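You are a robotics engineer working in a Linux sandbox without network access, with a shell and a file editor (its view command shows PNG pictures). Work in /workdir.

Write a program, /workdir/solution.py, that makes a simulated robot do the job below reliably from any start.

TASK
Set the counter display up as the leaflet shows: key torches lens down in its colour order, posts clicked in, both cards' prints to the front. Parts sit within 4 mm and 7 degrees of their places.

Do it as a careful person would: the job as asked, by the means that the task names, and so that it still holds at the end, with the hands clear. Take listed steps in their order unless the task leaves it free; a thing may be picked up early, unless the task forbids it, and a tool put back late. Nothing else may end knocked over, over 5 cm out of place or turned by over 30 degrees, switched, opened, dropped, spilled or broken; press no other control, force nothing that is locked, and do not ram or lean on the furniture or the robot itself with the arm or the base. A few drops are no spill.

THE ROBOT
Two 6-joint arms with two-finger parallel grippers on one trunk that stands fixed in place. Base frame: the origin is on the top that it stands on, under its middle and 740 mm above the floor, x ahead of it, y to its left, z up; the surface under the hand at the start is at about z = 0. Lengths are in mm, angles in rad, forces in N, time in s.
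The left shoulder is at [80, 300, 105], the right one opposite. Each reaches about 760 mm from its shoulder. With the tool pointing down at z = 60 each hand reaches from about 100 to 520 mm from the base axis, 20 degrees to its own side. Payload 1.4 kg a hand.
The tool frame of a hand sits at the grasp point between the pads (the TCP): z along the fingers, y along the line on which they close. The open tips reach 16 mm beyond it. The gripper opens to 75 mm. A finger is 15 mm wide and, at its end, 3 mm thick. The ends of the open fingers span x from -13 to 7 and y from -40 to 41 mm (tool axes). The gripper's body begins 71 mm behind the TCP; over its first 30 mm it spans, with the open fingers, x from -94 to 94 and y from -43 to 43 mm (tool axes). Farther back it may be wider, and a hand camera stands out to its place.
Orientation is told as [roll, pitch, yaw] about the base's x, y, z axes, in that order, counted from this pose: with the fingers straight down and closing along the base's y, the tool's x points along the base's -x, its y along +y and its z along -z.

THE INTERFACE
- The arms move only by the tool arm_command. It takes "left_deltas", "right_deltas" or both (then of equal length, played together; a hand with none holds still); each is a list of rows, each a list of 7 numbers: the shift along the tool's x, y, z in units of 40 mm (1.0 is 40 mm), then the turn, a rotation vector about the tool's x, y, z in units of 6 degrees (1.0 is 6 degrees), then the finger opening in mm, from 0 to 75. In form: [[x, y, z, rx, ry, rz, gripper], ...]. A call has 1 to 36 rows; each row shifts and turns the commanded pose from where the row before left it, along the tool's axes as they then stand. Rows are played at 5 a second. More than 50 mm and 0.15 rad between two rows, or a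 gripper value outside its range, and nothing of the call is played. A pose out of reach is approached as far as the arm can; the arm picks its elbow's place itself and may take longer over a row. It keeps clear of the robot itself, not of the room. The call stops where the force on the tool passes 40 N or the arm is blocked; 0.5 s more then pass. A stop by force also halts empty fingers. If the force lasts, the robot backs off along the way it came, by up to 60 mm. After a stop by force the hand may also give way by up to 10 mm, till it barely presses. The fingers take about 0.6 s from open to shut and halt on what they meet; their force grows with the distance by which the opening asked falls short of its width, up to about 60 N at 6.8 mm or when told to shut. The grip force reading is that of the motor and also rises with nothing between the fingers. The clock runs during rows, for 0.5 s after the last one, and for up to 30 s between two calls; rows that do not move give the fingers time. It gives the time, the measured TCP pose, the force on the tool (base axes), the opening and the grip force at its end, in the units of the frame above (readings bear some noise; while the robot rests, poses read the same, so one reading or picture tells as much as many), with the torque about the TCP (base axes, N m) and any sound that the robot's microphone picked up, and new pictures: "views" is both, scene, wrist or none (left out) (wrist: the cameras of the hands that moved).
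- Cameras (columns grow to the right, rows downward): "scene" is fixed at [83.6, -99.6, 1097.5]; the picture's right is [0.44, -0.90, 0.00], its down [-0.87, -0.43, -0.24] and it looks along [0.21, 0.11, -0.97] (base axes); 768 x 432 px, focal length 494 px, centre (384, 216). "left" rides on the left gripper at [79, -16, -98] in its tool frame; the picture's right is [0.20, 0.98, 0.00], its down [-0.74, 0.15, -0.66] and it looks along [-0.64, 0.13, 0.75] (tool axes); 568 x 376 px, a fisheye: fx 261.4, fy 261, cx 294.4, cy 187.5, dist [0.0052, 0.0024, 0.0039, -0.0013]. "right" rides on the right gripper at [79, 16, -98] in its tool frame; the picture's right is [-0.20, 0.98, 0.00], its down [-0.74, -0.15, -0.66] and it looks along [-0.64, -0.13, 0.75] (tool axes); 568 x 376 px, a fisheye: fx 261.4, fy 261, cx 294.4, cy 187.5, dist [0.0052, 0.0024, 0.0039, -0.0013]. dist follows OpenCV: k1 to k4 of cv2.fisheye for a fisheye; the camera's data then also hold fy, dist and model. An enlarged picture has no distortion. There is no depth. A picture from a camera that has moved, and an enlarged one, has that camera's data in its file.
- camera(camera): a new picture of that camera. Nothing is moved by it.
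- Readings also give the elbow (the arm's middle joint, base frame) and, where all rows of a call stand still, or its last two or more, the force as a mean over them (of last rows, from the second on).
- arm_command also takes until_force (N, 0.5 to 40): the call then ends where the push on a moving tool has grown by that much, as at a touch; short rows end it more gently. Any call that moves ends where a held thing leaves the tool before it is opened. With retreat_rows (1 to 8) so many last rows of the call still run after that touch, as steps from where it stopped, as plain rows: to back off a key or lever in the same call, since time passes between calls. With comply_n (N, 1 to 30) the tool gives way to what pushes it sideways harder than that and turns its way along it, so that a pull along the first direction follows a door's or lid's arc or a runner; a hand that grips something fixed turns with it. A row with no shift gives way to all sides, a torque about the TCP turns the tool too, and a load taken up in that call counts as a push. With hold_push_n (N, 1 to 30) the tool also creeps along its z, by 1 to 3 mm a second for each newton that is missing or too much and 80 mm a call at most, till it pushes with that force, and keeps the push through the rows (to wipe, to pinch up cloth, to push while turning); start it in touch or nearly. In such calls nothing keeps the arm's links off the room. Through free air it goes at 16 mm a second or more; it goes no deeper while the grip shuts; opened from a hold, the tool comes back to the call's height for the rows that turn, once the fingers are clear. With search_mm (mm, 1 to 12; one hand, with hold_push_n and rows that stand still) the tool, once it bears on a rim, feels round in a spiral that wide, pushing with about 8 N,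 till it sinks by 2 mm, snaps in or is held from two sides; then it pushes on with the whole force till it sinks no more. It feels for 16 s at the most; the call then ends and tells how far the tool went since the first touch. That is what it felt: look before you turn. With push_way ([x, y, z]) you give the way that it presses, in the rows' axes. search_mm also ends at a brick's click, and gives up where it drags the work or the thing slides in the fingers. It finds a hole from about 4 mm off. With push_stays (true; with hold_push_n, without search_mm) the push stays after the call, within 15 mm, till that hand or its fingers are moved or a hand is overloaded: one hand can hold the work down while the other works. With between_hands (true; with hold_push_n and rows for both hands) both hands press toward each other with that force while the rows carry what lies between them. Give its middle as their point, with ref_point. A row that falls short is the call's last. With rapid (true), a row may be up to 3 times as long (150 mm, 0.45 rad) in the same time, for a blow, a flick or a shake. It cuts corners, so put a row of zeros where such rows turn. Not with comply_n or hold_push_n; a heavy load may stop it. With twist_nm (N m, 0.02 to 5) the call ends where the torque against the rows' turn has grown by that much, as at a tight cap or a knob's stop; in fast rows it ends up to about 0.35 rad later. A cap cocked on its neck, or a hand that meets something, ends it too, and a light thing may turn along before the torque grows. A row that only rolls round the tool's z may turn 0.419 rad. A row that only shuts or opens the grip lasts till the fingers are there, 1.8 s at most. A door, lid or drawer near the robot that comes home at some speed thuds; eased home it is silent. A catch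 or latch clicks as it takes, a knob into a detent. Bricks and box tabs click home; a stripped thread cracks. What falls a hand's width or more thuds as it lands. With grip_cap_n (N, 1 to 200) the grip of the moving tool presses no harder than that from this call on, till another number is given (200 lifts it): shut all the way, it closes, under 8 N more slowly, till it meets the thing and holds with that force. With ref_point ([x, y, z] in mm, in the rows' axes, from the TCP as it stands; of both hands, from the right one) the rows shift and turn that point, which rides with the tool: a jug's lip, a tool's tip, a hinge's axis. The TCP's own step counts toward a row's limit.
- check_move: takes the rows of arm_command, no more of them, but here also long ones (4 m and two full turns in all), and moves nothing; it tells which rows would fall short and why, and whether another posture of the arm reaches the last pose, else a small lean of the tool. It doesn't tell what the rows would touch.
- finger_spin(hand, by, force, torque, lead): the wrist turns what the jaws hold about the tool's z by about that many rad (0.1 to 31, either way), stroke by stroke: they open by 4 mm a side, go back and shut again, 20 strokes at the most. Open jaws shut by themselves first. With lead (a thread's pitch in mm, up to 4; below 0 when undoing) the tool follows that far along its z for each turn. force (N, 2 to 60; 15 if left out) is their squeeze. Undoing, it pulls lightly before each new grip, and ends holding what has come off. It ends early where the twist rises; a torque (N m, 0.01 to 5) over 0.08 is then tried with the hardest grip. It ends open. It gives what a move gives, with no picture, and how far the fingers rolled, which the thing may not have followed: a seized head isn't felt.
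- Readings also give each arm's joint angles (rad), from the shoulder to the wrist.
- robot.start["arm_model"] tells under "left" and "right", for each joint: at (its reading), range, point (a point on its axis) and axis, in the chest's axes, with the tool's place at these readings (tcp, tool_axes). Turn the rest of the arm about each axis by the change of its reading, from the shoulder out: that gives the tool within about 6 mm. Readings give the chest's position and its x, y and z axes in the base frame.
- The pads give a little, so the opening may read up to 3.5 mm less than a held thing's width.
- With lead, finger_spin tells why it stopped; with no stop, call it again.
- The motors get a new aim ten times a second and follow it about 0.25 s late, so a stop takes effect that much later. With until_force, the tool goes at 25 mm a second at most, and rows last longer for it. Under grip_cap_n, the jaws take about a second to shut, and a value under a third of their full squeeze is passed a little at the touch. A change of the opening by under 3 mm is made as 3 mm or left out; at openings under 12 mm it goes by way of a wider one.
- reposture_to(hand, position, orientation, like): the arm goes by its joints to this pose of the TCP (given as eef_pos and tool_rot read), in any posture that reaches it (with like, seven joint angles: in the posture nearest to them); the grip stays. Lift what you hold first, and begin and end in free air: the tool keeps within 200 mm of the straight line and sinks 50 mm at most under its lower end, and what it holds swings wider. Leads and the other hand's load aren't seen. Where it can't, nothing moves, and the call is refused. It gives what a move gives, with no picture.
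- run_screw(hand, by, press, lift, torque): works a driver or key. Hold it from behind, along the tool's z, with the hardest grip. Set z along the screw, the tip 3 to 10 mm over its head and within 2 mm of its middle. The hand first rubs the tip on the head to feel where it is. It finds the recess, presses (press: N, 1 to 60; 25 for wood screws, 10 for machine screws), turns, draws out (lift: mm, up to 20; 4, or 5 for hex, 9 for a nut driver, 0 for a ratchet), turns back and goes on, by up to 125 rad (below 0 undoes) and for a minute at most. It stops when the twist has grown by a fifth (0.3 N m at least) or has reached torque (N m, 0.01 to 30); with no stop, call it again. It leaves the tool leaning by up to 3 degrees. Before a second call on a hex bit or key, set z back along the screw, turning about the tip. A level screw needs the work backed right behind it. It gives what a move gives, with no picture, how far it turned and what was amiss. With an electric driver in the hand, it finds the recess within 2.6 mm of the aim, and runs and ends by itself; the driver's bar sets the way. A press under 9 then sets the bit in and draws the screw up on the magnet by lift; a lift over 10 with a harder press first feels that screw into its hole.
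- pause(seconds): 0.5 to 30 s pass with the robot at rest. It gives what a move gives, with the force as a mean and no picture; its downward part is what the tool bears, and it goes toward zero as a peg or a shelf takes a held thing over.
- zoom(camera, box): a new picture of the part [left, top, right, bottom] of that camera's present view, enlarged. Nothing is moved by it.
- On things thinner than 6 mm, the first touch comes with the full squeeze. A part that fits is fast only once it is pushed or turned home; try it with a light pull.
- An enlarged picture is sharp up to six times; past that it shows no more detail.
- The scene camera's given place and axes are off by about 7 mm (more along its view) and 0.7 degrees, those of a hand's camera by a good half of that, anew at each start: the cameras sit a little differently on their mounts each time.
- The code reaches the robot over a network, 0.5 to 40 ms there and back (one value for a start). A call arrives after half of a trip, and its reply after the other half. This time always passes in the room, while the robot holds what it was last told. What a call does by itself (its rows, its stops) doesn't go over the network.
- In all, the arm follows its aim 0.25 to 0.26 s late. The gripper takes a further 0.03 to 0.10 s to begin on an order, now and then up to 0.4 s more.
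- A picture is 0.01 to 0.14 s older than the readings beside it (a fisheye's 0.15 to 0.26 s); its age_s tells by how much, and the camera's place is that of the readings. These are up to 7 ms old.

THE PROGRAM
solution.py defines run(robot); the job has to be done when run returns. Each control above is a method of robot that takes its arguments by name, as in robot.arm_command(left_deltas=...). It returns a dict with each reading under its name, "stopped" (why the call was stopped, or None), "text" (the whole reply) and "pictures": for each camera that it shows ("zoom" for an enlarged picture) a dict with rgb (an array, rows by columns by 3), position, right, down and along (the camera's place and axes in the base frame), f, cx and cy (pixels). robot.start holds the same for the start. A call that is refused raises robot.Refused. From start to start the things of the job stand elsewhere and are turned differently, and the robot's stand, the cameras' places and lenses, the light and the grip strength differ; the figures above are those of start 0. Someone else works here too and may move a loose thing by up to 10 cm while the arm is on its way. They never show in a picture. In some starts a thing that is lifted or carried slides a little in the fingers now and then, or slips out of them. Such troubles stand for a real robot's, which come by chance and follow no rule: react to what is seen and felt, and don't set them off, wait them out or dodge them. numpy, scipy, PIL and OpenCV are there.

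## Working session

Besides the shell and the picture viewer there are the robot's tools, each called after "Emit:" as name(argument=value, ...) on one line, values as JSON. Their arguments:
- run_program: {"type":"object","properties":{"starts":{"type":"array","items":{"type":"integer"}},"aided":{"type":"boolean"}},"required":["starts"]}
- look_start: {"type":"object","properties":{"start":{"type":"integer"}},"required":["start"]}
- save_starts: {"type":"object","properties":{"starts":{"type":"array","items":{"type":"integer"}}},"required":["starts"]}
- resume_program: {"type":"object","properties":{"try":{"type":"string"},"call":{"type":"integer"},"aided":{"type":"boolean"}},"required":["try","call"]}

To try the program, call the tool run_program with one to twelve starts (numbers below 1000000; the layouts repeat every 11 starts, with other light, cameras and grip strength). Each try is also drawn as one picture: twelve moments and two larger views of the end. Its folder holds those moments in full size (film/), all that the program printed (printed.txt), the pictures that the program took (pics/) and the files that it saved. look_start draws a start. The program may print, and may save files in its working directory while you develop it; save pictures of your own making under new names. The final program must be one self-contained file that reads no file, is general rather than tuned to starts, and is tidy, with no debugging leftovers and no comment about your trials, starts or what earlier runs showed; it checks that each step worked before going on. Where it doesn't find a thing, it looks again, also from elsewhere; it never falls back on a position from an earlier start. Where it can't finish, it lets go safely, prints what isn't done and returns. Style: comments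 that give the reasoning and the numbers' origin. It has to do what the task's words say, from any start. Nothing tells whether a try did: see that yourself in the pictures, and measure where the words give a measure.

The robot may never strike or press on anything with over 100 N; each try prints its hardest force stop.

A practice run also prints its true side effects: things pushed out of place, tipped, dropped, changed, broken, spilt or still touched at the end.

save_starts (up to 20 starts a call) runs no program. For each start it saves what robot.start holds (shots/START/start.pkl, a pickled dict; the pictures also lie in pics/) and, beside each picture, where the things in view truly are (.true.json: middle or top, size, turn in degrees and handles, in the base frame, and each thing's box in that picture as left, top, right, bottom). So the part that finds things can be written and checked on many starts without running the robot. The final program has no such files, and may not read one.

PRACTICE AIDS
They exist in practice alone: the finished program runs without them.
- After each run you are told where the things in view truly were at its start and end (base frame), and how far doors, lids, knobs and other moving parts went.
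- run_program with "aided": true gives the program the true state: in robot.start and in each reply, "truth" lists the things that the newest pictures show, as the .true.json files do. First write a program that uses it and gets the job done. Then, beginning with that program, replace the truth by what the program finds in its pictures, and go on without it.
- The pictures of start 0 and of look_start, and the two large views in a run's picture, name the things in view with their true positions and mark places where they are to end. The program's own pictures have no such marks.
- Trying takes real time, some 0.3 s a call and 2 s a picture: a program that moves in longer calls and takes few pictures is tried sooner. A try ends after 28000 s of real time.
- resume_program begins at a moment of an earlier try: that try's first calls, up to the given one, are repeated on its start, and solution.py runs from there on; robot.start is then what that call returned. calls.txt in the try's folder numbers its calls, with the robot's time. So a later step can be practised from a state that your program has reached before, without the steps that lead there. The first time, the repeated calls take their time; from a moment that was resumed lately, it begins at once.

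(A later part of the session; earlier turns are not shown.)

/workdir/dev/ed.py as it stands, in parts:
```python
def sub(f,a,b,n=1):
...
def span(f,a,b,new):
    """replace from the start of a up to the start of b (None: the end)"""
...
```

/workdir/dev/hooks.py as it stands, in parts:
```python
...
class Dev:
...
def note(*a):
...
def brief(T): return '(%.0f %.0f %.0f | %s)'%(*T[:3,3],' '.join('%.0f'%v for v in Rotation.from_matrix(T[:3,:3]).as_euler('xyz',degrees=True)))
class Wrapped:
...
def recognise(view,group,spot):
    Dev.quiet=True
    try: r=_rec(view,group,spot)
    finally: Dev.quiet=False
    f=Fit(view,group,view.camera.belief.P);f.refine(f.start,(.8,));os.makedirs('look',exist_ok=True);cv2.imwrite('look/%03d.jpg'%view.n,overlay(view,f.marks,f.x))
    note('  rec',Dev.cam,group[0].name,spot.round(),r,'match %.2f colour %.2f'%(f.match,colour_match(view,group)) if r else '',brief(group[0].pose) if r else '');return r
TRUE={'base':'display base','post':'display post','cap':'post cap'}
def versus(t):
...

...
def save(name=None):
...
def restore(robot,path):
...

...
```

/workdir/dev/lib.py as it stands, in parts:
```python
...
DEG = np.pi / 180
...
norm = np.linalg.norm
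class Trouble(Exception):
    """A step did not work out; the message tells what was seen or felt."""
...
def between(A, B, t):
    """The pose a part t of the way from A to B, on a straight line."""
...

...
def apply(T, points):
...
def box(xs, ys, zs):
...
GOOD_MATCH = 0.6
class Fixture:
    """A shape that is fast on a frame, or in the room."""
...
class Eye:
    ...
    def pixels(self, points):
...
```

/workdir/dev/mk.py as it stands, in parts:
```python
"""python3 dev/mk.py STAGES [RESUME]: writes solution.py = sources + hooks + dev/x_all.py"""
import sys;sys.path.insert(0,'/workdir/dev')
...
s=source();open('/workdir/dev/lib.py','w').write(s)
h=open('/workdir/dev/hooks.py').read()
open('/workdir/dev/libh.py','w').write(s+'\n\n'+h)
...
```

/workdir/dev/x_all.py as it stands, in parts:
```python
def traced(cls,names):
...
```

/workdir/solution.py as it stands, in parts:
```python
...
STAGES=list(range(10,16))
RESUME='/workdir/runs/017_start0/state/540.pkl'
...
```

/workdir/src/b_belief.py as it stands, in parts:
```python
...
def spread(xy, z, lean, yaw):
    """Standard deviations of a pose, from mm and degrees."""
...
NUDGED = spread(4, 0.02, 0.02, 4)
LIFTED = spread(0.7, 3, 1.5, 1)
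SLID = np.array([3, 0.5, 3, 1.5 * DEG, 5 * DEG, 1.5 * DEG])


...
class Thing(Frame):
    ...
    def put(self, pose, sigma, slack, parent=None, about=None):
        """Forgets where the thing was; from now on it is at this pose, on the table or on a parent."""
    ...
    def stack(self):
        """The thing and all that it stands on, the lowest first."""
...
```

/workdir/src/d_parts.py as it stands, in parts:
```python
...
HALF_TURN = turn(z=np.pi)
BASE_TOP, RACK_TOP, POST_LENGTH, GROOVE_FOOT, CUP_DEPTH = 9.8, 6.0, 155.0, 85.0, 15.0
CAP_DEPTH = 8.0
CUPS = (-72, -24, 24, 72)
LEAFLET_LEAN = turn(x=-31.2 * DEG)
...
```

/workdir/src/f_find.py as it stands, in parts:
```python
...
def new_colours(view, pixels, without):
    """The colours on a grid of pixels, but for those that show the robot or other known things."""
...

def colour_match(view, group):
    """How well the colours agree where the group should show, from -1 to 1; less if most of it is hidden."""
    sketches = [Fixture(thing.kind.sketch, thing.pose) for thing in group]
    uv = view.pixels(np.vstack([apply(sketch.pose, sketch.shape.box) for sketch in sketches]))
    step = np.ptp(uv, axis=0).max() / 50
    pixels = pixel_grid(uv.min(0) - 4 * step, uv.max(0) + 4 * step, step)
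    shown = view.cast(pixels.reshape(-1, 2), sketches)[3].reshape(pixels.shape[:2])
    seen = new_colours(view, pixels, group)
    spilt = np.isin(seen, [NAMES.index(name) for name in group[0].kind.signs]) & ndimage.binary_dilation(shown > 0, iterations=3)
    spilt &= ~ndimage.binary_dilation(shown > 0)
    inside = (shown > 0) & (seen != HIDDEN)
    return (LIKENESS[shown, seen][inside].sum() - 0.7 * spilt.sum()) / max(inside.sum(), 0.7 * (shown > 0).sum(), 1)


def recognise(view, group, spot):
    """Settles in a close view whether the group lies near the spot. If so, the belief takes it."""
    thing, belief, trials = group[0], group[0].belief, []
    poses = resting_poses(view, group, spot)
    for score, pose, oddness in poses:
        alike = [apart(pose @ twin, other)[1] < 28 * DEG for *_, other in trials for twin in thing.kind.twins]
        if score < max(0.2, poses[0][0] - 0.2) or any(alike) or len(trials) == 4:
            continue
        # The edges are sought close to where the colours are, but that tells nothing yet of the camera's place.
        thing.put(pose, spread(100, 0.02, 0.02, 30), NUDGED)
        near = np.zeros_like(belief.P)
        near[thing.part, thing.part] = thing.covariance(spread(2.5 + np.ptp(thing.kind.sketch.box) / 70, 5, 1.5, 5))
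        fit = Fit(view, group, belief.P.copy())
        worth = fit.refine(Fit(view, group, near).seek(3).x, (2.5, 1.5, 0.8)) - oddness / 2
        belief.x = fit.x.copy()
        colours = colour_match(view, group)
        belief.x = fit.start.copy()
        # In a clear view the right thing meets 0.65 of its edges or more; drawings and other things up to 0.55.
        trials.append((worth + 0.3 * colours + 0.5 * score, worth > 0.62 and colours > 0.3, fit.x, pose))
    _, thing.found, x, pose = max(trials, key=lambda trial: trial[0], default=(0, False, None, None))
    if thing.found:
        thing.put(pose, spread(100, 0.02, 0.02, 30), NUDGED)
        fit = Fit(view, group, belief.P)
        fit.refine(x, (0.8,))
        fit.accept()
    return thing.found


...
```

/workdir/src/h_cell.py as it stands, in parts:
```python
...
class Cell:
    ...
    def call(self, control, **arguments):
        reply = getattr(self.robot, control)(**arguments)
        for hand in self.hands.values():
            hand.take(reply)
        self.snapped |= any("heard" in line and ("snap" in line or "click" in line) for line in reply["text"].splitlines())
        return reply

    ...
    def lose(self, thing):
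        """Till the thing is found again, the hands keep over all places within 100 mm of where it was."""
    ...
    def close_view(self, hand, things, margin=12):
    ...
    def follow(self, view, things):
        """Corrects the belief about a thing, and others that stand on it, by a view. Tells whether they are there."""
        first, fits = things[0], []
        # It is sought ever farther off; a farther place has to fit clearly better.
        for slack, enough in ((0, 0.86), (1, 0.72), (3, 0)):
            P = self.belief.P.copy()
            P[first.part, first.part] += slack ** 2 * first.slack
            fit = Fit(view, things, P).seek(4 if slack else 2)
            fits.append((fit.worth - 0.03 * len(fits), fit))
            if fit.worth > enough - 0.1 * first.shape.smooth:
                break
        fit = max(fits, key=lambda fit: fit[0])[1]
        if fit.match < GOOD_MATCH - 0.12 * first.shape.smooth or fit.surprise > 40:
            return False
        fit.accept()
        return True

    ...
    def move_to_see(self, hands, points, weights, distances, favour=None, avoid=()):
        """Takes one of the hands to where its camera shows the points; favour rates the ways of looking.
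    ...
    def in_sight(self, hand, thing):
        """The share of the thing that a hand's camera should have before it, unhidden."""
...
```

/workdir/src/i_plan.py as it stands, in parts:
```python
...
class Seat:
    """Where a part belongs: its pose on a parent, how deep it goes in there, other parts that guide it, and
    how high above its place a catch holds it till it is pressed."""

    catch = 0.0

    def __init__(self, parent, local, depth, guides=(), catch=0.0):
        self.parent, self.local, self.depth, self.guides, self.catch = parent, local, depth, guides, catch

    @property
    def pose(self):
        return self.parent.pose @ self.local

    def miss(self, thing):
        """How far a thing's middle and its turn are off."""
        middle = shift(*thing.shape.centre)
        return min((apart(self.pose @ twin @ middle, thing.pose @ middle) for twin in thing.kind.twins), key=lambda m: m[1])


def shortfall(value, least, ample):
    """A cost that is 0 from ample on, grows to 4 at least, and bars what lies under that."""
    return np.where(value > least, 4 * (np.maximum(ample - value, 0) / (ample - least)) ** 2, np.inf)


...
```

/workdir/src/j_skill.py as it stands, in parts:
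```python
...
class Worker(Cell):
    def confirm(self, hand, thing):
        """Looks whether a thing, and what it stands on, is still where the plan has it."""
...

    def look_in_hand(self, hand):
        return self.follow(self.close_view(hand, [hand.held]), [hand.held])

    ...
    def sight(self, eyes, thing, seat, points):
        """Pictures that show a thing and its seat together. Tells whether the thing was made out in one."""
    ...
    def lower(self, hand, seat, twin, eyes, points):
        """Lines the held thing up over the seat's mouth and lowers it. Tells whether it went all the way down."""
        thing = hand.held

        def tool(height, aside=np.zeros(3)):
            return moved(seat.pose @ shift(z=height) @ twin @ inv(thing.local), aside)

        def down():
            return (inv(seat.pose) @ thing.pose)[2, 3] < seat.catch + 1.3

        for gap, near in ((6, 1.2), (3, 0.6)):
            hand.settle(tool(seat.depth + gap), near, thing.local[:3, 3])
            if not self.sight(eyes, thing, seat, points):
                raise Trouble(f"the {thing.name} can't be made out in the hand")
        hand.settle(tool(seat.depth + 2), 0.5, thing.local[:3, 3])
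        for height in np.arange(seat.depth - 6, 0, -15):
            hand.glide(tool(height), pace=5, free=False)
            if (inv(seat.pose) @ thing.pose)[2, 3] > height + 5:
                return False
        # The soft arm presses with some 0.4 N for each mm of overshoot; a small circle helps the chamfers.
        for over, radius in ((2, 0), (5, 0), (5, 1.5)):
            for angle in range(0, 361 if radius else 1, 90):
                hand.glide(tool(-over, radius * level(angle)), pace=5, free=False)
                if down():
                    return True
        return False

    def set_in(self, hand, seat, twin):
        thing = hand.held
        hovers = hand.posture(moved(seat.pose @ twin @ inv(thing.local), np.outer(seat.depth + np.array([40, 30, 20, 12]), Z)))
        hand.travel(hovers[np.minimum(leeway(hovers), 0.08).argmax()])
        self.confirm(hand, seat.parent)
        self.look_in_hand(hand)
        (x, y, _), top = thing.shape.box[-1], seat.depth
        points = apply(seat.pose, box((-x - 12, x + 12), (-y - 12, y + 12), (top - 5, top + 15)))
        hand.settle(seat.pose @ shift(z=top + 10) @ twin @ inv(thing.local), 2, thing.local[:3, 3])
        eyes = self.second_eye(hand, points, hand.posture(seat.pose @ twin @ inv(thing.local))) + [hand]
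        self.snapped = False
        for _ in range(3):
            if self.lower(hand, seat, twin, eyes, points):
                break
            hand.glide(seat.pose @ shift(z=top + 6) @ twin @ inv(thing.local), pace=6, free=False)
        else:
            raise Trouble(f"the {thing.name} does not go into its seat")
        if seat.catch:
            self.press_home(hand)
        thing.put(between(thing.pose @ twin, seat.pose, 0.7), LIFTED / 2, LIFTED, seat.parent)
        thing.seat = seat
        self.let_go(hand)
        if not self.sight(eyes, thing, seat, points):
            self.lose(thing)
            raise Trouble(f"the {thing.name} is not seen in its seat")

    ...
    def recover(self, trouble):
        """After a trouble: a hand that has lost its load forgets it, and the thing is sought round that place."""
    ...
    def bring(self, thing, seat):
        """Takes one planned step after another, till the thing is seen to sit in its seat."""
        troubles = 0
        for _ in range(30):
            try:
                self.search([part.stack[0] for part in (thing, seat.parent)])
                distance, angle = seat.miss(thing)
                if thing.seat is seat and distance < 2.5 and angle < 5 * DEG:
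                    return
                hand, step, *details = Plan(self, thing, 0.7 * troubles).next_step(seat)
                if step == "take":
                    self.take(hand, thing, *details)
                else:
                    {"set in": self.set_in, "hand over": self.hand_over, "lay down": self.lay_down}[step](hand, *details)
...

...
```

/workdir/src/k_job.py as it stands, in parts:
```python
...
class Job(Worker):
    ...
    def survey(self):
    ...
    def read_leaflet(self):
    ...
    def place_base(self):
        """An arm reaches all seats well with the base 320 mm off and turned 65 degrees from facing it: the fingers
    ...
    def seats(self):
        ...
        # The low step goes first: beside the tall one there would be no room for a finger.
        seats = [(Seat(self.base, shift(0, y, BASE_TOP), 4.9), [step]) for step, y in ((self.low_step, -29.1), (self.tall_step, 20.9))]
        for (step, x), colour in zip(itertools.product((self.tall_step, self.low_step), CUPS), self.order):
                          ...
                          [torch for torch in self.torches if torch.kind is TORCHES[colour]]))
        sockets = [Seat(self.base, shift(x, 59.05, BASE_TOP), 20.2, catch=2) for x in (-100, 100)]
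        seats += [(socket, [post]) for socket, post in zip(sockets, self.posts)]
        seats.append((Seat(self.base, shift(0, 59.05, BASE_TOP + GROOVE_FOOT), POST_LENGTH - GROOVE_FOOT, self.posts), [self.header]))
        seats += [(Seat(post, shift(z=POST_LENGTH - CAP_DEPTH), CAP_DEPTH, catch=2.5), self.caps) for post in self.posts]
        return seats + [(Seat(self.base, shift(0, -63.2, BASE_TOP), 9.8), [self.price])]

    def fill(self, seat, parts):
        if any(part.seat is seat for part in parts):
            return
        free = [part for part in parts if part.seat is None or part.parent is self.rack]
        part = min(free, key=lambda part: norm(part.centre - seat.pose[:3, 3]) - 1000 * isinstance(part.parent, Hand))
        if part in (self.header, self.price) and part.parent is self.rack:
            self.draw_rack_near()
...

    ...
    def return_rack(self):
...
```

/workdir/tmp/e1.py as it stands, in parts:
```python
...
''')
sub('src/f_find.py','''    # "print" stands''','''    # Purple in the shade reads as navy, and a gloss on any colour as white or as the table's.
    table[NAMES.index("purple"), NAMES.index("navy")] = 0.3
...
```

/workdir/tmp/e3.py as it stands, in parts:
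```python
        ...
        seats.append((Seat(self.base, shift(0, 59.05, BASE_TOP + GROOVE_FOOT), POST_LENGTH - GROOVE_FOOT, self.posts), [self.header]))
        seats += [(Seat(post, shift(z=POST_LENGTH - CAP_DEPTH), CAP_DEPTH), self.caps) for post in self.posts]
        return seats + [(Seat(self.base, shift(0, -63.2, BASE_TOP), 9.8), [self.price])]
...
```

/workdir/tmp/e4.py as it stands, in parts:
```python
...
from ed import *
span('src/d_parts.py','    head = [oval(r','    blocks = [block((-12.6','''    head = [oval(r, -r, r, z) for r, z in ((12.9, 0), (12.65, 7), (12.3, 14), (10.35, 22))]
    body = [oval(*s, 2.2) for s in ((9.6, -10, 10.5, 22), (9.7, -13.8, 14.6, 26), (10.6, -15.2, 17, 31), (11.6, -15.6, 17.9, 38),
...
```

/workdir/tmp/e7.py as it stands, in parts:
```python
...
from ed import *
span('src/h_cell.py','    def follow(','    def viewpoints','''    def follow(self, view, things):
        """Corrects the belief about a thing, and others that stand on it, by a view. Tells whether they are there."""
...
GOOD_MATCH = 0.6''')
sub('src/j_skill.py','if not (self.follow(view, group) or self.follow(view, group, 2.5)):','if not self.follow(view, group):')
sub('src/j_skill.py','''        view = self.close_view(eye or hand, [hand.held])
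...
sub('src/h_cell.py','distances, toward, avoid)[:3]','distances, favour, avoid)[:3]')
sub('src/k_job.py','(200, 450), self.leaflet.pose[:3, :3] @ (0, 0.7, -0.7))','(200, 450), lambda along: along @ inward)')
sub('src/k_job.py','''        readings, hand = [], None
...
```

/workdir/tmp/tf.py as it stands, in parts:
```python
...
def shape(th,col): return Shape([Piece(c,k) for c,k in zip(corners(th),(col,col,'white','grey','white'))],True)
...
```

```bash
cd /workdir && L=runs/021_start0/log.txt; grep -n "PLAN\|DONE\|TROUBLE\|lower False\|>>\|press \|REL" $L | cut -c1-170 | head -70;  awk '/PLAN price/{f=1} f' $L | head -55 | cut -c1-170
```

```text
1:[184 c540 0s] PLAN post right set in cost 0.0 at (390 -267 36 | -2 0 -82) 
35:[189 c563 47s]     press 16 F [-0.9, -1.0, 13.7] moved [-1.1 -1.8 -1.7] open 17.2
36:[189 c564 50s]     press 24 F [-0.2, -0.5, 20.8] moved [-2.9 -3.3 -5.8] open 17.2
37:[189 c565 53s]   >> arm_command None ['heard: snap']
38:[189 c565 53s]     press 32 F [-1.6, -0.1, 26.2] moved [-3.9 -4.  -8. ] open 17.2
39:[189 c566 60s]     press 2 F [-2.3, -1.0, -1.4] moved [-0.4  0.3 -1.1] open 17.2
48:[191 c571 67s] DONE post miss 0.6 0.4 vs truth [-1.2 -0.9 -0.3] yaw 0.3 tilt 0
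49:[191 c571 67s] REL (-100 60 10 | 0 -0 0) [-100.07   59.89   10.29]
50:[191 c571 67s] PLAN post right take cost 1.2 at (424 -464 6 | 0 0 -82) (-5 0 144 | 180 24 180)
63:[194 c579 81s] PLAN post right set in cost 0.0 at (423 -462 40 | -0 1 -82) 
96:[200 c601 123s]     press 16 F [0.6, 0.4, 13.9] moved [-2.3 -0.5 -3.5] open 13.0
97:[200 c602 126s]     press 24 F [0.9, -0.6, 21.4] moved [-4.4 -1.3 -6.9] open 13.0
98:[200 c603 130s]   >> arm_command None ['heard: snap']
99:[200 c603 130s]     press 32 F [1.0, -0.3, 25.9] moved [ -4.4  -1.  -13. ] open 13.0
100:[200 c604 138s]     press 2 F [1.2, 0.5, 0.9] moved [-0.1  0.3 -1.4] open 13.0
112:[202 c609 145s] DONE post miss 0.2 0.2 vs truth [189.1  59.6  -0.6] yaw 0.2 tilt 0
113:[202 c609 145s] REL (100 59 10 | 0 0 0) [99.91 59.14  9.98]
114:[202 c609 148s] PLAN header card right take cost 0.2 at (463 -359 6 | 0 -0 -82) (-6 0 62 | 180 30 180)
127:[205 c618 162s] PLAN header card right set in cost 0.0 at (460 -357 31 | -0 1 -83) 
169:[213 c645 208s] DONE header card miss 0.4 0.2 vs truth [-1.8 -0.8 -0.3] yaw 0.2 tilt 0
170:[213 c645 208s] REL (-0 60 95 | 0 0 -0) [-0.05 59.56 94.77]
171:[213 c645 208s] PLAN cap right take cost 2.9 at (180 134 0 | 0 0 108) (-3 0 19 | 180 15 180)
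184:[216 c654 219s] PLAN cap right set in cost 1.0 at (183 133 25 | 0 0 108) 
208:[222 c669 249s]     press 4 F [0.5, 1.4, 3.7] moved [-0.9 -0.  -0.2] open 19.1
209:[222 c670 251s]     press 8 F [-0.5, 0.3, 5.9] moved [-1.2 -0.  -0.5] open 19.1
210:[222 c671 253s]     press 12 F [-0.2, -1.0, 9.6] moved [-1.  -0.6 -1.2] open 19.1
211:[222 c672 255s]     press 16 F [-0.3, -0.7, 13.9] moved [-1.1 -0.8 -1.5] open 19.1
212:[222 c673 257s]     press 20 F [0.4, 0.3, 18.6] moved [-1.5 -0.3 -1.7] open 19.1
213:[222 c674 259s]     press 24 F [-0.6, 0.6, 21.2] moved [-1.6 -0.9 -2.6] open 19.1
214:[222 c675 261s]     press 32 F [0.1, 1.1, 27.8] moved [-2.8 -1.4 -6.3] open 19.1
215:[222 c676 266s]     press 2 F [-0.2, 0.8, 1.3] moved [-0.6  0.4 -0.2] open 19.1
225:[224 c681 271s] DONE cap miss 0.0 0.0 vs truth [-0.3 -1.9  0.6] yaw 179.6 tilt 0
226:[224 c681 271s] REL (-0 0 147 | -0 0 -0) [ -0.11   0.47 147.36]
227:[224 c681 271s] PLAN cap right take cost 3.6 at (478 -36 0 | 0 -0 157) (6 0 18 | 180 30 0)
242:[227 c692 285s] PLAN cap right set in cost 0.0 at (475 -38 27 | 1 -1 157) 
268:[232 c710 312s]     press 4 F [0.3, 1.5, 3.8] moved [-0.4 -0.1 -1. ] open 18.9
269:[232 c711 314s]     press 8 F [-0.1, 0.3, 6.6] moved [-1.1 -0.1 -2.2] open 18.9
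270:[232 c712 317s]     press 12 F [-0.4, 1.5, 10.1] moved [-1.9  0.3 -3.1] open 18.9
271:[232 c713 320s]     press 16 F [0.4, 1.4, 14.3] moved [-3.1 -0.8 -4.3] open 18.9
272:[232 c714 322s]     press 20 F [-0.2, 0.8, 17.3] moved [-3.4 -0.5 -5. ] open 18.9
273:[232 c715 325s]     press 24 F [-1.0, -0.6, 20.6] moved [-5.3 -0.4 -7.7] open 18.9
274:[232 c716 328s]     press 32 F [0.8, 0.7, 26.0] moved [ -5.3  -0.1 -13. ] open 18.9
275:[232 c717 336s]     press 2 F [0.4, 1.0, 1.5] moved [-1.1  0.3 -0.8] open 18.9
285:[234 c722 342s] DONE cap miss 0.0 0.0 vs truth [-0.5 -2.6  0. ] yaw 0.1 tilt 0
286:[234 c722 342s] REL (0 -0 147 | -0 0 0) [  0.05  -0.2  147.01]
287:[234 c722 344s] PLAN price card right take cost 1.4 at (411 -366 6 | -0 0 -82) (-2 0 43 | 180 10 180)
299:[237 c731 356s] PLAN price card right set in cost 0.9 at (410 -366 30 | -0 -1 -82) 
335:[245 c752 393s] DONE price card miss 0.5 0.4 vs truth [-2.7 -2.1 -0.5] yaw -0.5 tilt 0
336:[245 c752 393s] REL (0 -63 10 | 0 -0 -0) [  0.43 -63.33   9.54]
[234 c722 344s] PLAN price card right take cost 1.4 at (411 -366 6 | -0 0 -82) (-2 0 43 | 180 10 180)
[234 c722 344s] > take right price card
[234 c722 344s] > grip right price card
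[235 c724 349s]   fit right rack+ match 0.91 surprise 6 n 620 moved 1.7/0.7
[235 c725 350s]     glide right (411 -363 74 | -180 10 98) miss [ 0.2  0.7 -0.4] 0.3 F [4.2, -0.2, 0.6] open 16.9
[236 c726 350s]   fit right rack+ match 0.95 surprise 1 n 569 moved 0.3/0.2
[236 c726 350s]   fit right price card match 0.97 surprise 0 n 228 moved 0.0/0.0
[236 c727 351s]     glide right (411 -363 49 | 180 10 98) miss [ 0.9 -1.3  0.7] 0.2 F [1.5, -0.2, 1.6] open 16.9
[236 c728 352s]     glide right (411 -363 49 | 180 10 98) miss [-0.6  0.2 -0.8] 0.2 F [1.2, 0.0, -0.2] open 16.9
[236 c730 355s]     glide right (410 -363 73 | -180 10 97) miss [-0.7 -0.1 -1.4] 0.4 F [2.3, -1.1, -0.4] open 2.4
[237 c731 356s]   fit right price card match 0.97 surprise 1 n 406 moved 0.7/1.1
[237 c731 356s] STATE 731
[237 c731 356s] PLAN price card right set in cost 0.9 at (410 -366 30 | -0 -1 -82) 
[237 c731 356s] > set_in right
[238 c733 362s]   fit right base+++++++ match 0.79 surprise 14 n 1615 moved 3.7/0.6
[238 c733 364s]   fit right base+++++++ match 0.78 surprise 7 n 1596 moved 3.7/0.5
[239 c734 368s]   fit right price card match 0.91 surprise 0 n 401 moved 0.1/0.1
[239 c735 369s]     glide right (315 -159 71 | 180 9 -163) miss [0.9 2.1 0.6] 0.7 F [1.3, 0.3, 1.2] open 2.4
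[239 c736 369s]     glide right (315 -159 71 | 180 9 -163) miss [-1.1 -0.  -1.7] 0.4 F [0.8, 0.3, 0.6] open 2.4
[239 c736 369s] > second_eye right
[239 c737 372s] > lower right
[239 c738 372s]     glide right (315 -159 67 | 180 9 -163) miss [0.2 0.8 0.6] 0.3 F [-0.1, 1.4, 0.4] open 2.4
[240 c739 373s]   fit left base match 0.89 surprise 1 n 109 moved 1.1/0.2
[240 c739 374s]   fit left price card match 0.83 surprise 3 n 84 moved 1.2/0.2
[240 c739 374s]   fit left price card match 0.79 surprise 0 n 56 moved 1.4/1.2
[241 c740 376s]   fit right base match 0.55 surprise 6 n 306 moved 1.9/0.3
[241 c740 376s]   fit right base match 0.89 surprise 0 n 284 moved 2.0/0.1
[241 c740 376s]   fit right price card match 0.90 surprise 0 n 431 moved 0.0/0.1
[241 c741 378s]     glide right (315 -159 63 | -180 9 -163) miss [ 0.  -1.4  0.3] 0.1 F [0.1, 0.1, -0.3] open 2.4
[241 c742 379s]     glide right (315 -159 63 | -180 9 -163) miss [-0.4 -0.2 -0. ] 0.1 F [0.1, 0.1, 0.0] open 2.4
[242 c743 379s]   fit left base match 0.94 surprise 0 n 93 moved 0.1/0.1
[242 c743 380s]   fit left price card match 0.85 surprise 6 n 43 moved 0.8/0.3
[242 c743 380s]   fit left price card match 0.86 surprise 0 n 43 moved 1.1/1.0
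[243 c744 382s]   fit right base match 0.53 surprise 0 n 286 moved 0.1/0.1
[243 c744 382s]   fit right base match 0.92 surprise 0 n 296 moved 1.5/0.1
[243 c744 382s]   fit right price card match 0.93 surprise 0 n 416 moved 0.0/0.0
[243 c745 384s]     glide right (314 -158 62 | -180 9 -163) miss [-0.1  0.3  0.7] 0.2 F [0.3, -0.1, 0.3] open 2.4
[243 c746 385s]     glide right (314 -158 54 | -180 9 -163) miss [ 0.9 -0.1  0.1] 0.2 F [0.9, -0.6, 0.4] open 2.4
[243 c747 387s]     glide right (314 -158 49 | -180 9 -163) miss [0.6 0.8 1.8] 0.2 F [0.5, -0.1, 4.4] open 2.4
[243 c747 387s] < lower True
[243 c747 387s] > let_go right
[243 c748 388s]     glide right (314 -157 50 | 180 9 -163) miss [ 0.2 -0.4  0.4] 0.1 F [-0.7, -1.0, -0.1] open 2.4
[243 c750 391s]     glide right (315 -157 101 | 180 10 -163) miss [-1.3 -0.8 -2.3] 0.4 F [-3.4, -2.5, -2.7] open 8.8
[244 c751 392s]   fit left base match 0.93 surprise 10 n 92 moved 1.2/0.1
[244 c751 392s]   fit left price card match 0.91 surprise 0 n 88 moved 0.2/0.1
[245 c752 393s]   fit right base match 0.87 surprise 0 n 352 moved 0.1/0.2
[245 c752 393s]   fit right price card match 0.96 surprise 2 n 414 moved 0.4/0.4
[245 c752 393s] STATE 752
[245 c752 393s] DONE price card miss 0.5 0.4 vs truth [-2.7 -2.1 -0.5] yaw -0.5 tilt 0
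[245 c752 393s] REL (0 -63 10 | 0 -0 -0) [  0.43 -63.33   9.54]
[245 c752 393s] leaflet True (550 116 0 | -0 -0 -89) 
[245 c752 393s] rack True (411 -366 -0 | 0 0 -83) 
[245 c752 393s] base True (298 -98 -0 | -0 0 17) vs truth [-2.4 -1.6 -0.1] yaw -0.2 tilt 0
[245 c752 393s] tall step True (292 -77 11 | 0 -0 17) vs truth [-2.2 -1.4  0. ] yaw 179.8 tilt 0
[245 c752 393s] low step True (306 -126 10 | 0 0 17) vs truth [-2.7 -2.5 -0.6] yaw 179.7 tilt 0
```

View /workdir/runs/021_start0/film.png

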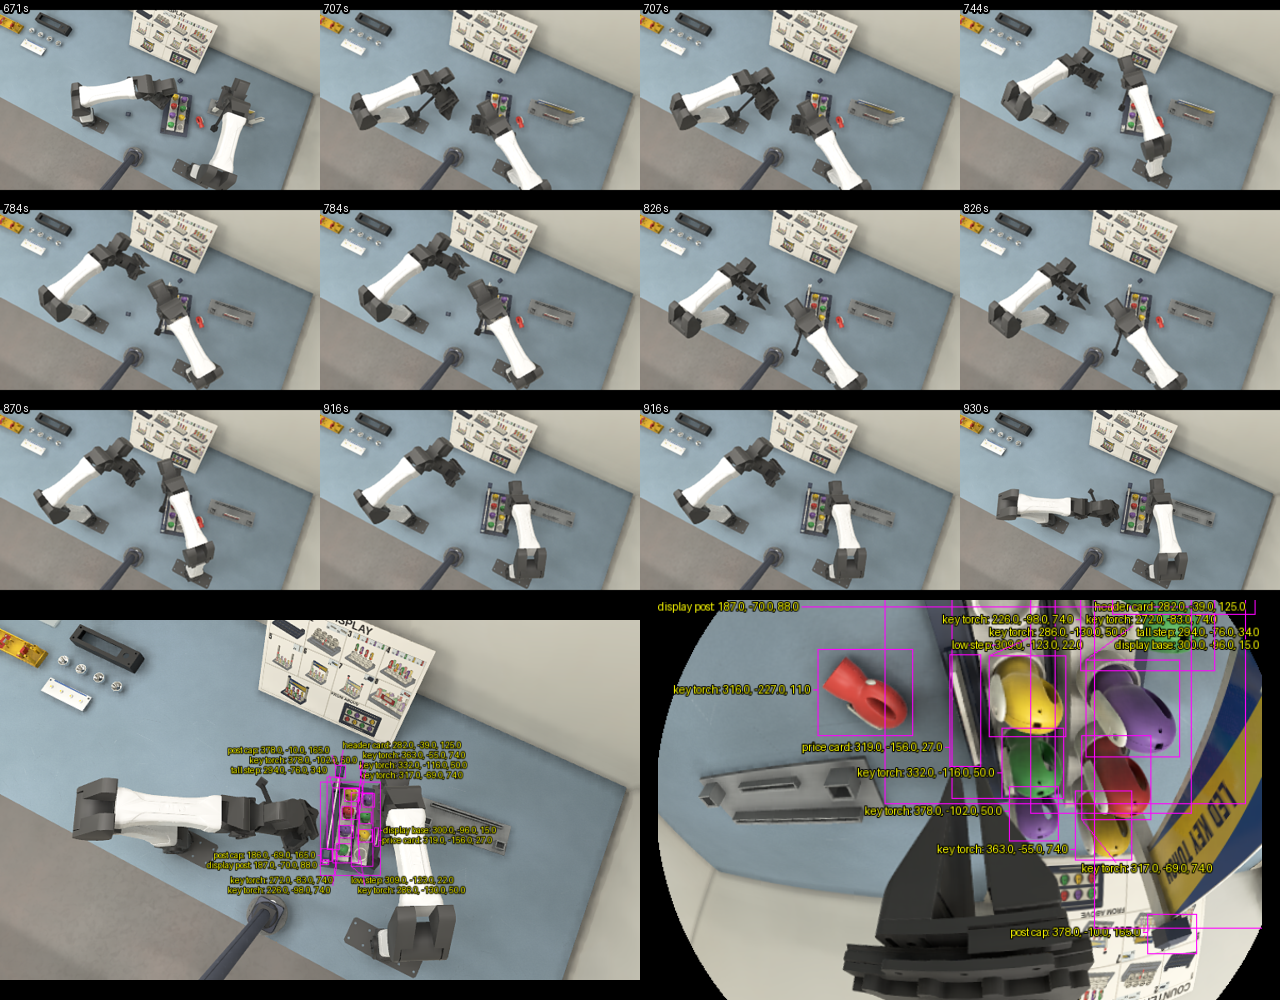

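```bash
cd /workdir && L=runs/021_start0/log.txt; sed -n '203,207p;263,267p' $L | cut -c1-150; python3 - <<'E'
import sys;sys.path.insert(0,'dev')
from ed import *
sub('src/d_parts.py','''BASE_TOP, RACK_TOP, POST_LENGTH, GROOVE_FOOT, CUP_DEPTH = 9.8, 6.0, 155.0, 85.0, 15.0
CAP_DEPTH = 8.0
''','''BASE_TOP, RACK_TOP, POST_LENGTH, GROOVE_FOOT, CUP_DEPTH, CAP_DEPTH = 10.0, 6.0, 155.0, 85.0, 15.0, 8.0
''')
sub('src/k_job.py',', CAP_DEPTH, catch=2.5)',', CAP_DEPTH)')
sub('src/k_job.py','20.2, catch=2','20, catch=2')
sub('src/k_job.py','BASE_TOP), 4.9)','BASE_TOP), 4.8)')
sub('src/k_job.py','BASE_TOP), 9.8)','BASE_TOP), 9.7)')
sub('src/i_plan.py','''    catch = 0.0

''','')
sub('src/i_plan.py','''

def shortfall(''','''
    def holds(self, thing, distance, angle):
        return thing.seat is self and thing.known and all(np.less(self.miss(thing), (distance, angle * DEG)))


def shortfall(''')
sub('src/b_belief.py','''LIFTED = spread(0.7, 3, 1.5, 1)
''','''LIFTED = spread(0.7, 3, 1.5, 1)
SPUN = spread(0.7, 3, 1.5, 8)  # a round foot in a cup
''')
sub('src/j_skill.py','''        thing.put(between(thing.pose @ twin, seat.pose, 0.7), LIFTED / 2, LIFTED, seat.parent)
''','''        slack = SPUN if thing.shape.smooth else LIFTED
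        thing.put(between(thing.pose @ twin, seat.pose, 0.7), slack / 2, slack, seat.parent)
''')
sub('src/j_skill.py','''        if not self.sight(eyes, thing, seat, points):
            self.lose(thing)
            raise Trouble(f"the {thing.name} is not seen in its seat")
''','''        if not self.sight(eyes, thing, seat, points):
            self.look_over([thing])
''')
sub('src/j_skill.py','''                distance, angle = seat.miss(thing)
                if thing.seat is seat and distance < 2.5 and angle < 5 * DEG:
                    return
''','''                # What has clicked in or carries other parts is not taken out again.
                if seat.holds(thing, 3, 5) or (thing.seat is seat and (seat.catch or len(self.group(thing)) > 1)):
                    return
''')
sub('src/j_skill.py','''    def look_in_hand(self, hand):''','''    def look_over(self, things):
        """Looks from ever new places till each thing is made out in its seat. What is not, counts as lost."""
        misses, used = dict.fromkeys(things, 0), []
        for _ in range(8):
            pending = [thing for thing in misses if misses[thing] < 3]
            if not pending:
                break
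            points = np.array([apply(thing.pose, thing.shape.box[-1] * Z) for thing in pending])
            hand, _ = self.move_to_see([hand for hand in self.hands.values() if hand.held is None], points, np.ones(len(points)), (170, 330),
                                       lambda along: np.min([np.ones(len(along))] + [norm(along - way, axis=1) for way in used], 0))
            used.append(hand.camera.pose[:3, 2])
            self.confirm(hand, pending[0].stack[0])
            for thing in pending:
                if self.in_sight(hand, thing) > 0.35:
                    misses[thing] += 1
                    if self.follow(self.close_view(hand, [thing]), [thing]):
                        del misses[thing]
        missing = [thing for thing in misses if misses[thing] > 1]
        for thing in missing:
            self.lose(thing)
        if missing:
            raise Trouble("not seen in its seat: " + ", ".join(thing.name for thing in missing))

    def look_in_hand(self, hand):''')
sub('src/h_cell.py','''        if fit.match < GOOD_MATCH - 0.12 * first.shape.smooth or fit.surprise > 40:
            return False
''','''        # A smooth thing has only its outline, which fingers and shadows often hide; its colour may speak for it.
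        good = fit.match > GOOD_MATCH or (first.shape.smooth and fit.match > 0.45 and colour_match(fit) > 0.4)
        if not good or fit.surprise > 40:
            return False
''')
span('src/f_find.py','def colour_match(','    uv = view.pixels(np.vstack([apply(sketch','''def colour_match(fit):
    """How well the colours agree where a fit has its things, from -1 to 1; less if most of them is hidden."""
    view, group = fit.view, fit.things
    fit.belief.x = fit.x.copy()
    sketches = [Fixture(thing.kind.sketch, thing.pose) for thing in group]
''')
sub('src/f_find.py','''    seen = new_colours(view, pixels, group)
    spilt''','''    seen = new_colours(view, pixels, group)
    fit.belief.x = fit.start.copy()
    spilt''')
sub('src/f_find.py','''        belief.x = fit.x.copy()
        colours = colour_match(view, group)
        belief.x = fit.start.copy()
''','''        colours = colour_match(fit)
''')
sub('dev/hooks.py','colour_match(view,group)','colour_match(f)')
sub('src/h_cell.py','''        reply = getattr(self.robot, control)(**arguments)
''','''        try:
            reply = getattr(self.robot, control)(**arguments)
        except self.robot.Refused as refusal:
            raise Trouble(f"{control} was refused: {refusal}") from refusal
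''')
span('src/k_job.py','    def fill(self','        if part in (self.header','''    def fill(self, seat, parts):
        free = [part for part in parts if part.seat is seat] or [part for part in parts if part.seat is None or part.parent is self.rack]
        part = min(free, key=lambda part: norm(part.centre - seat.pose[:3, 3]) - 1000 * isinstance(part.parent, Hand))
''')
open('src/k_job.py','a').write('''
    def undone(self, places, distance=4, angle=7):
        return [parts[0].name for seat, parts in places if not any(seat.holds(part, distance, angle) for part in parts)]

    def complete(self, places):
        """Fills the seats in their order, then looks them all over, since a finger may have brushed an earlier part."""
        for _ in range(4):
            for seat, parts in places:
                self.fill(seat, parts)
            try:
                self.look_over([part for seat, parts in places for part in parts if part.seat is seat])
                if not self.undone(places, 3, 5):
                    return
            except Trouble as trouble:
                self.recover(trouble)

    def work(self):
        self.survey()
        self.read_leaflet()
        self.place_base()
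        # The torches are looked over while the posts and the header card don't yet bar the way to them.
        self.complete(self.places[:10])
        self.complete(self.places)
        self.return_rack()

    def withdraw(self):
        """Leaves both hands empty and clear of the work."""
        for step in (self.put_all_down, self.left.park, self.right.park):
            for _ in range(3):
                try:
                    step()
                    break
                except Trouble as trouble:
                    self.recover(trouble)


def run(robot):
    job = Job(robot)
    try:
        job.work()
    except Trouble as trouble:
        print(f"Stopped: {trouble}.")
    job.withdraw()
    undone = job.undone(job.places) if job.places else ["all parts"]
    print("Not in place: " + ", ".join(undone) if undone else "The display is set up.")
''')
open('dev/x_all.py','w').write('''_run=run
_init=Job.__init__
def _job_init(s,r): _init(s,r);Dev.cell=s
Job.__init__=_job_init
traced(Job,['survey','read_leaflet','place_base','complete','draw_rack_near','return_rack','withdraw']);traced(Worker,['look_over','put_all_down']);traced(Cell,['lose'])
def dump():
    for t in Dev.cell.things: note(t.name,t.known,brief(t.pose),versus(t))
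_pb=Job.place_base
def _place_base(s):
    note(s.order);dump();save();note('STATE',Dev.calls);_pb(s);save();note('STATE',Dev.calls)
Job.place_base=_place_base
def run(robot):
    w=Wrapped(robot)
    try:
        if RESUME:
            c=restore(w,RESUME)
            if not any(t.seat and t.parent is not c.rack for t in c.things) and not any(h.held for h in c.hands.values()): c.place_base()
            for k in STAGES: c.fill(*c.places[k])
            if STAGES[-1]==15: c.complete(c.places);c.return_rack();c.withdraw();print(c.undone(c.places))
        else: _run(w)
    except Exception: note(traceback.format_exc());print('exception')
    finally:
        dump();save('end')
        c=Dev.cell
        print('real %.0f s;'%(time.time()-Dev.t0),'misses',' '.join('%.1f/%.0f'%(s.miss(p)[0],s.miss(p)[1]/DEG) for s,ps in c.places for p in ps if p.seat is s))
''')
E
python3 dev/mk.py; python3 -c "
import sys;sys.path.insert(0,'dev');import libh"; df -h /workdir | tail -1; du -sh runs
```

```text
[222 c665 242s]   fit right cap match 0.81 surprise 0 n 324 moved 0.0/0.0
[222 c665 242s]   fit right cap match 0.82 surprise 0 n 326 moved 0.4/0.4
[222 c666 244s]     glide right (182 -73 178 | 180 15 -163) miss [0.4 0.3 0.3] 0.3 F [0.7, 1.0, 1.9] open 19.6
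[222 c667 245s]     glide right (182 -73 174 | 180 15 -163) miss [ 0.7 -0.   1.6] 0.1 F [0.8, 1.6, 3.6] open 19.6
[222 c667 245s] < lower True
[232 c705 304s]     glide right (372 -14 185 | -180 30 -162) miss [-0.6 -0.2 -1.8] 0.1 F [0.7, 0.5, 0.6] open 19.6
[232 c706 304s]     glide right (372 -14 185 | -180 30 -162) miss [-0.3 -0.2 -0.5] 0.1 F [-0.8, 0.1, -1.1] open 19.6
[232 c707 306s]     glide right (372 -14 177 | -180 30 -162) miss [0.1 0.8 2.9] 0.3 F [3.4, 3.6, 2.1] open 19.6
[232 c708 307s]     glide right (372 -14 173 | -180 30 -162) miss [0.4 0.1 2.7] 0.4 F [3.6, 4.9, 2.7] open 19.6
[232 c708 307s] < lower True
/dev/vda        252G  3.0G   79G   4% /
1.5G	runs
```

Emit:
run_program(starts=[1,2,4], aided=true)

```text
start 1: the program crashed; ended at 0 s after 0 calls; force stops 0; side effects: none; picture: runs/022_start1/film.png
truly, at the start (base frame, mm): display base middle [362.0, -108.0, 15.0], turned 4.0 degrees; low step middle [107.0, -107.0, 12.0], turned -86.0 degrees; key torch middle [478.0, 150.0, 11.0], turned 90.0 degrees; key torch middle [186.0, 78.0, 11.0], turned 93.0 degrees; key torch middle [406.0, 331.0, 11.0], turned 71.0 degrees; key torch middle [195.0, 231.0, 11.0], turned 60.0 degrees; tall step middle [220.0, -460.0, 24.0], turned -103.0 degrees; key torch middle [290.0, 183.0, 11.0], turned 69.0 degrees; key torch middle [414.0, 254.0, 11.0], turned 75.0 degrees; key torch middle [299.0, 342.0, 11.0], turned 35.0 degrees; key torch middle [485.0, 37.0, 11.0], turned 107.0 degrees; post cap middle [480.0, 284.0, 8.0], turned 47.0 degrees; post cap middle [311.0, 57.0, 8.0], turned -121.0 degrees; header card middle [586.0, -257.0, 36.0], turned -92.0 degrees; price card middle [534.0, -256.0, 23.0], turned -92.0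 degrees; display post middle [537.0, -156.0, 84.0], turned -92.0 degrees
truly, at the end (base frame, mm): display base middle [362.0, -108.0, 15.0], turned 4.0 degrees; low step middle [107.0, -107.0, 12.0], turned -86.0 degrees; key torch middle [478.0, 150.0, 11.0], turned 90.0 degrees; key torch middle [186.0, 78.0, 11.0], turned 93.0 degrees; key torch middle [406.0, 331.0, 11.0], turned 71.0 degrees; key torch middle [195.0, 231.0, 11.0], turned 60.0 degrees; tall step middle [220.0, -460.0, 24.0], turned -103.0 degrees; key torch middle [290.0, 183.0, 11.0], turned 69.0 degrees; key torch middle [414.0, 254.0, 11.0], turned 75.0 degrees; key torch middle [299.0, 342.0, 11.0], turned 35.0 degrees; key torch middle [485.0, 37.0, 11.0], turned 107.0 degrees; post cap middle [480.0, 284.0, 8.0], turned 47.0 degrees; post cap middle [311.0, 57.0, 8.0], turned -121.0 degrees; header card middle [586.0, -257.0, 36.0], turned -92.0 degrees; price card middle [534.0, -256.0, 23.0], turned -92.0 degrees; display post middle [537.0, -156.0, 84.0], turned -92.0 degrees
Traceback (most recent call last):
  File "solution.py", line 2357, in <module>
    traced(Job,['survey','read_leaflet','place_base','complete','draw_rack_near','return_rack','withdraw']);traced(Worker,['look_over','put_all_down']);traced(Cell,['lose'])
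    ^^^^^^
NameError: name 'traced' is not defined. Did you mean: 'placed'?

start 2: the program crashed; ended at 0 s after 0 calls; force stops 0; side effects: none; picture: runs/022_start2/film.png
truly, at the start (base frame, mm): display base middle [269.0, -273.0, 15.0], turned -12.0 degrees; low step middle [99.0, -493.0, 12.0], turned -46.0 degrees; key torch middle [418.0, -14.0, 11.0], turned 77.0 degrees; key torch middle [280.0, -130.0, 11.0], turned 101.0 degrees; key torch middle [384.0, 110.0, 11.0], turned 71.0 degrees; key torch middle [254.0, 39.0, 11.0], turned 77.0 degrees; tall step middle [432.0, -525.0, 24.0], turned -66.0 degrees; key torch middle [157.0, -66.0, 11.0], turned 98.0 degrees; key torch middle [407.0, 47.0, 11.0], turned 81.0 degrees; key torch middle [206.0, 118.0, 11.0], turned 95.0 degrees; key torch middle [385.0, -117.0, 11.0], turned 108.0 degrees; post cap middle [301.0, 196.0, 8.0], turned 16.0 degrees; post cap middle [452.0, 111.0, 8.0], turned 66.0 degrees; header card middle [581.0, -475.0, 36.0], turned -93.0 degrees; price card middle [529.0, -472.0, 23.0], turned -93.0 degrees; display post middle [534.0, -372.0, 84.0], turned -93.0 degrees
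truly, at the end (base frame, mm): display base middle [269.0, -273.0, 15.0], turned -12.0 degrees; low step middle [99.0, -493.0, 12.0], turned -46.0 degrees; key torch middle [418.0, -14.0, 11.0], turned 77.0 degrees; key torch middle [280.0, -130.0, 11.0], turned 101.0 degrees; key torch middle [384.0, 110.0, 11.0], turned 71.0 degrees; key torch middle [254.0, 39.0, 11.0], turned 77.0 degrees; tall step middle [432.0, -525.0, 24.0], turned -66.0 degrees; key torch middle [157.0, -66.0, 11.0], turned 98.0 degrees; key torch middle [407.0, 47.0, 11.0], turned 81.0 degrees; key torch middle [206.0, 118.0, 11.0], turned 95.0 degrees; key torch middle [385.0, -117.0, 11.0], turned 108.0 degrees; post cap middle [301.0, 196.0, 8.0], turned 16.0 degrees; post cap middle [452.0, 111.0, 8.0], turned 66.0 degrees; header card middle [581.0, -475.0, 36.0], turned -93.0 degrees; price card middle [529.0, -472.0, 23.0], turned -93.0 degrees; display post middle [534.0, -372.0, 84.0], turned -93.0 degrees
Traceback (most recent call last):
  File "solution.py", line 2357, in <module>
    traced(Job,['survey','read_leaflet','place_base','complete','draw_rack_near','return_rack','withdraw']);traced(Worker,['look_over','put_all_down']);traced(Cell,['lose'])
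    ^^^^^^
NameError: name 'traced' is not defined. Did you mean: 'placed'?

start 4: the program crashed; ended at 0 s after 0 calls; force stops 0; side effects: none; picture: runs/022_start4/film.png
truly, at the start (base frame, mm): display base middle [182.0, 107.0, 15.0], turned 83.0 degrees; low step middle [261.0, -107.0, 12.0], turned -20.0 degrees; key torch middle [406.0, 386.0, 11.0], turned 75.0 degrees; key torch middle [382.0, 200.0, 11.0], turned 82.0 degrees; key torch middle [401.0, 516.0, 11.0], turned 63.0 degrees; key torch middle [194.0, 345.0, 11.0], turned 71.0 degrees; tall step middle [398.0, 60.0, 24.0], turned -158.0 degrees; key torch middle [287.0, 396.0, 11.0], turned 92.0 degrees; key torch middle [385.0, 448.0, 11.0], turned 81.0 degrees; key torch middle [206.0, 487.0, 11.0], turned 75.0 degrees; key torch middle [403.0, 316.0, 11.0], turned 59.0 degrees; post cap middle [572.0, 38.0, 8.0], turned 120.0 degrees; post cap middle [233.0, 570.0, 8.0], turned 64.0 degrees; header card middle [489.0, -168.0, 36.0], turned -90.0 degrees; price card middle [437.0, -169.0, 23.0], turned -90.0 degrees; display post middle [437.0, -69.0, 84.0], turned -90.0 degrees
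truly, at the end (base frame, mm): display base middle [182.0, 107.0, 15.0], turned 83.0 degrees; low step middle [261.0, -107.0, 12.0], turned -20.0 degrees; key torch middle [406.0, 386.0, 11.0], turned 75.0 degrees; key torch middle [382.0, 200.0, 11.0], turned 82.0 degrees; key torch middle [401.0, 516.0, 11.0], turned 63.0 degrees; key torch middle [194.0, 345.0, 11.0], turned 71.0 degrees; tall step middle [398.0, 60.0, 24.0], turned -158.0 degrees; key torch middle [287.0, 396.0, 11.0], turned 92.0 degrees; key torch middle [385.0, 448.0, 11.0], turned 81.0 degrees; key torch middle [206.0, 487.0, 11.0], turned 75.0 degrees; key torch middle [403.0, 316.0, 11.0], turned 59.0 degrees; post cap middle [572.0, 38.0, 8.0], turned 120.0 degrees; post cap middle [233.0, 570.0, 8.0], turned 64.0 degrees; header card middle [489.0, -168.0, 36.0], turned -90.0 degrees; price card middle [437.0, -169.0, 23.0], turned -90.0 degrees; display post middle [437.0, -69.0, 84.0], turned -90.0 degrees
Traceback (most recent call last):
  File "solution.py", line 2357, in <module>
    traced(Job,['survey','read_leaflet','place_base','complete','draw_rack_near','return_rack','withdraw']);traced(Worker,['look_over','put_all_down']);traced(Cell,['lose'])
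    ^^^^^^
NameError: name 'traced' is not defined. Did you mean: 'placed'?
```

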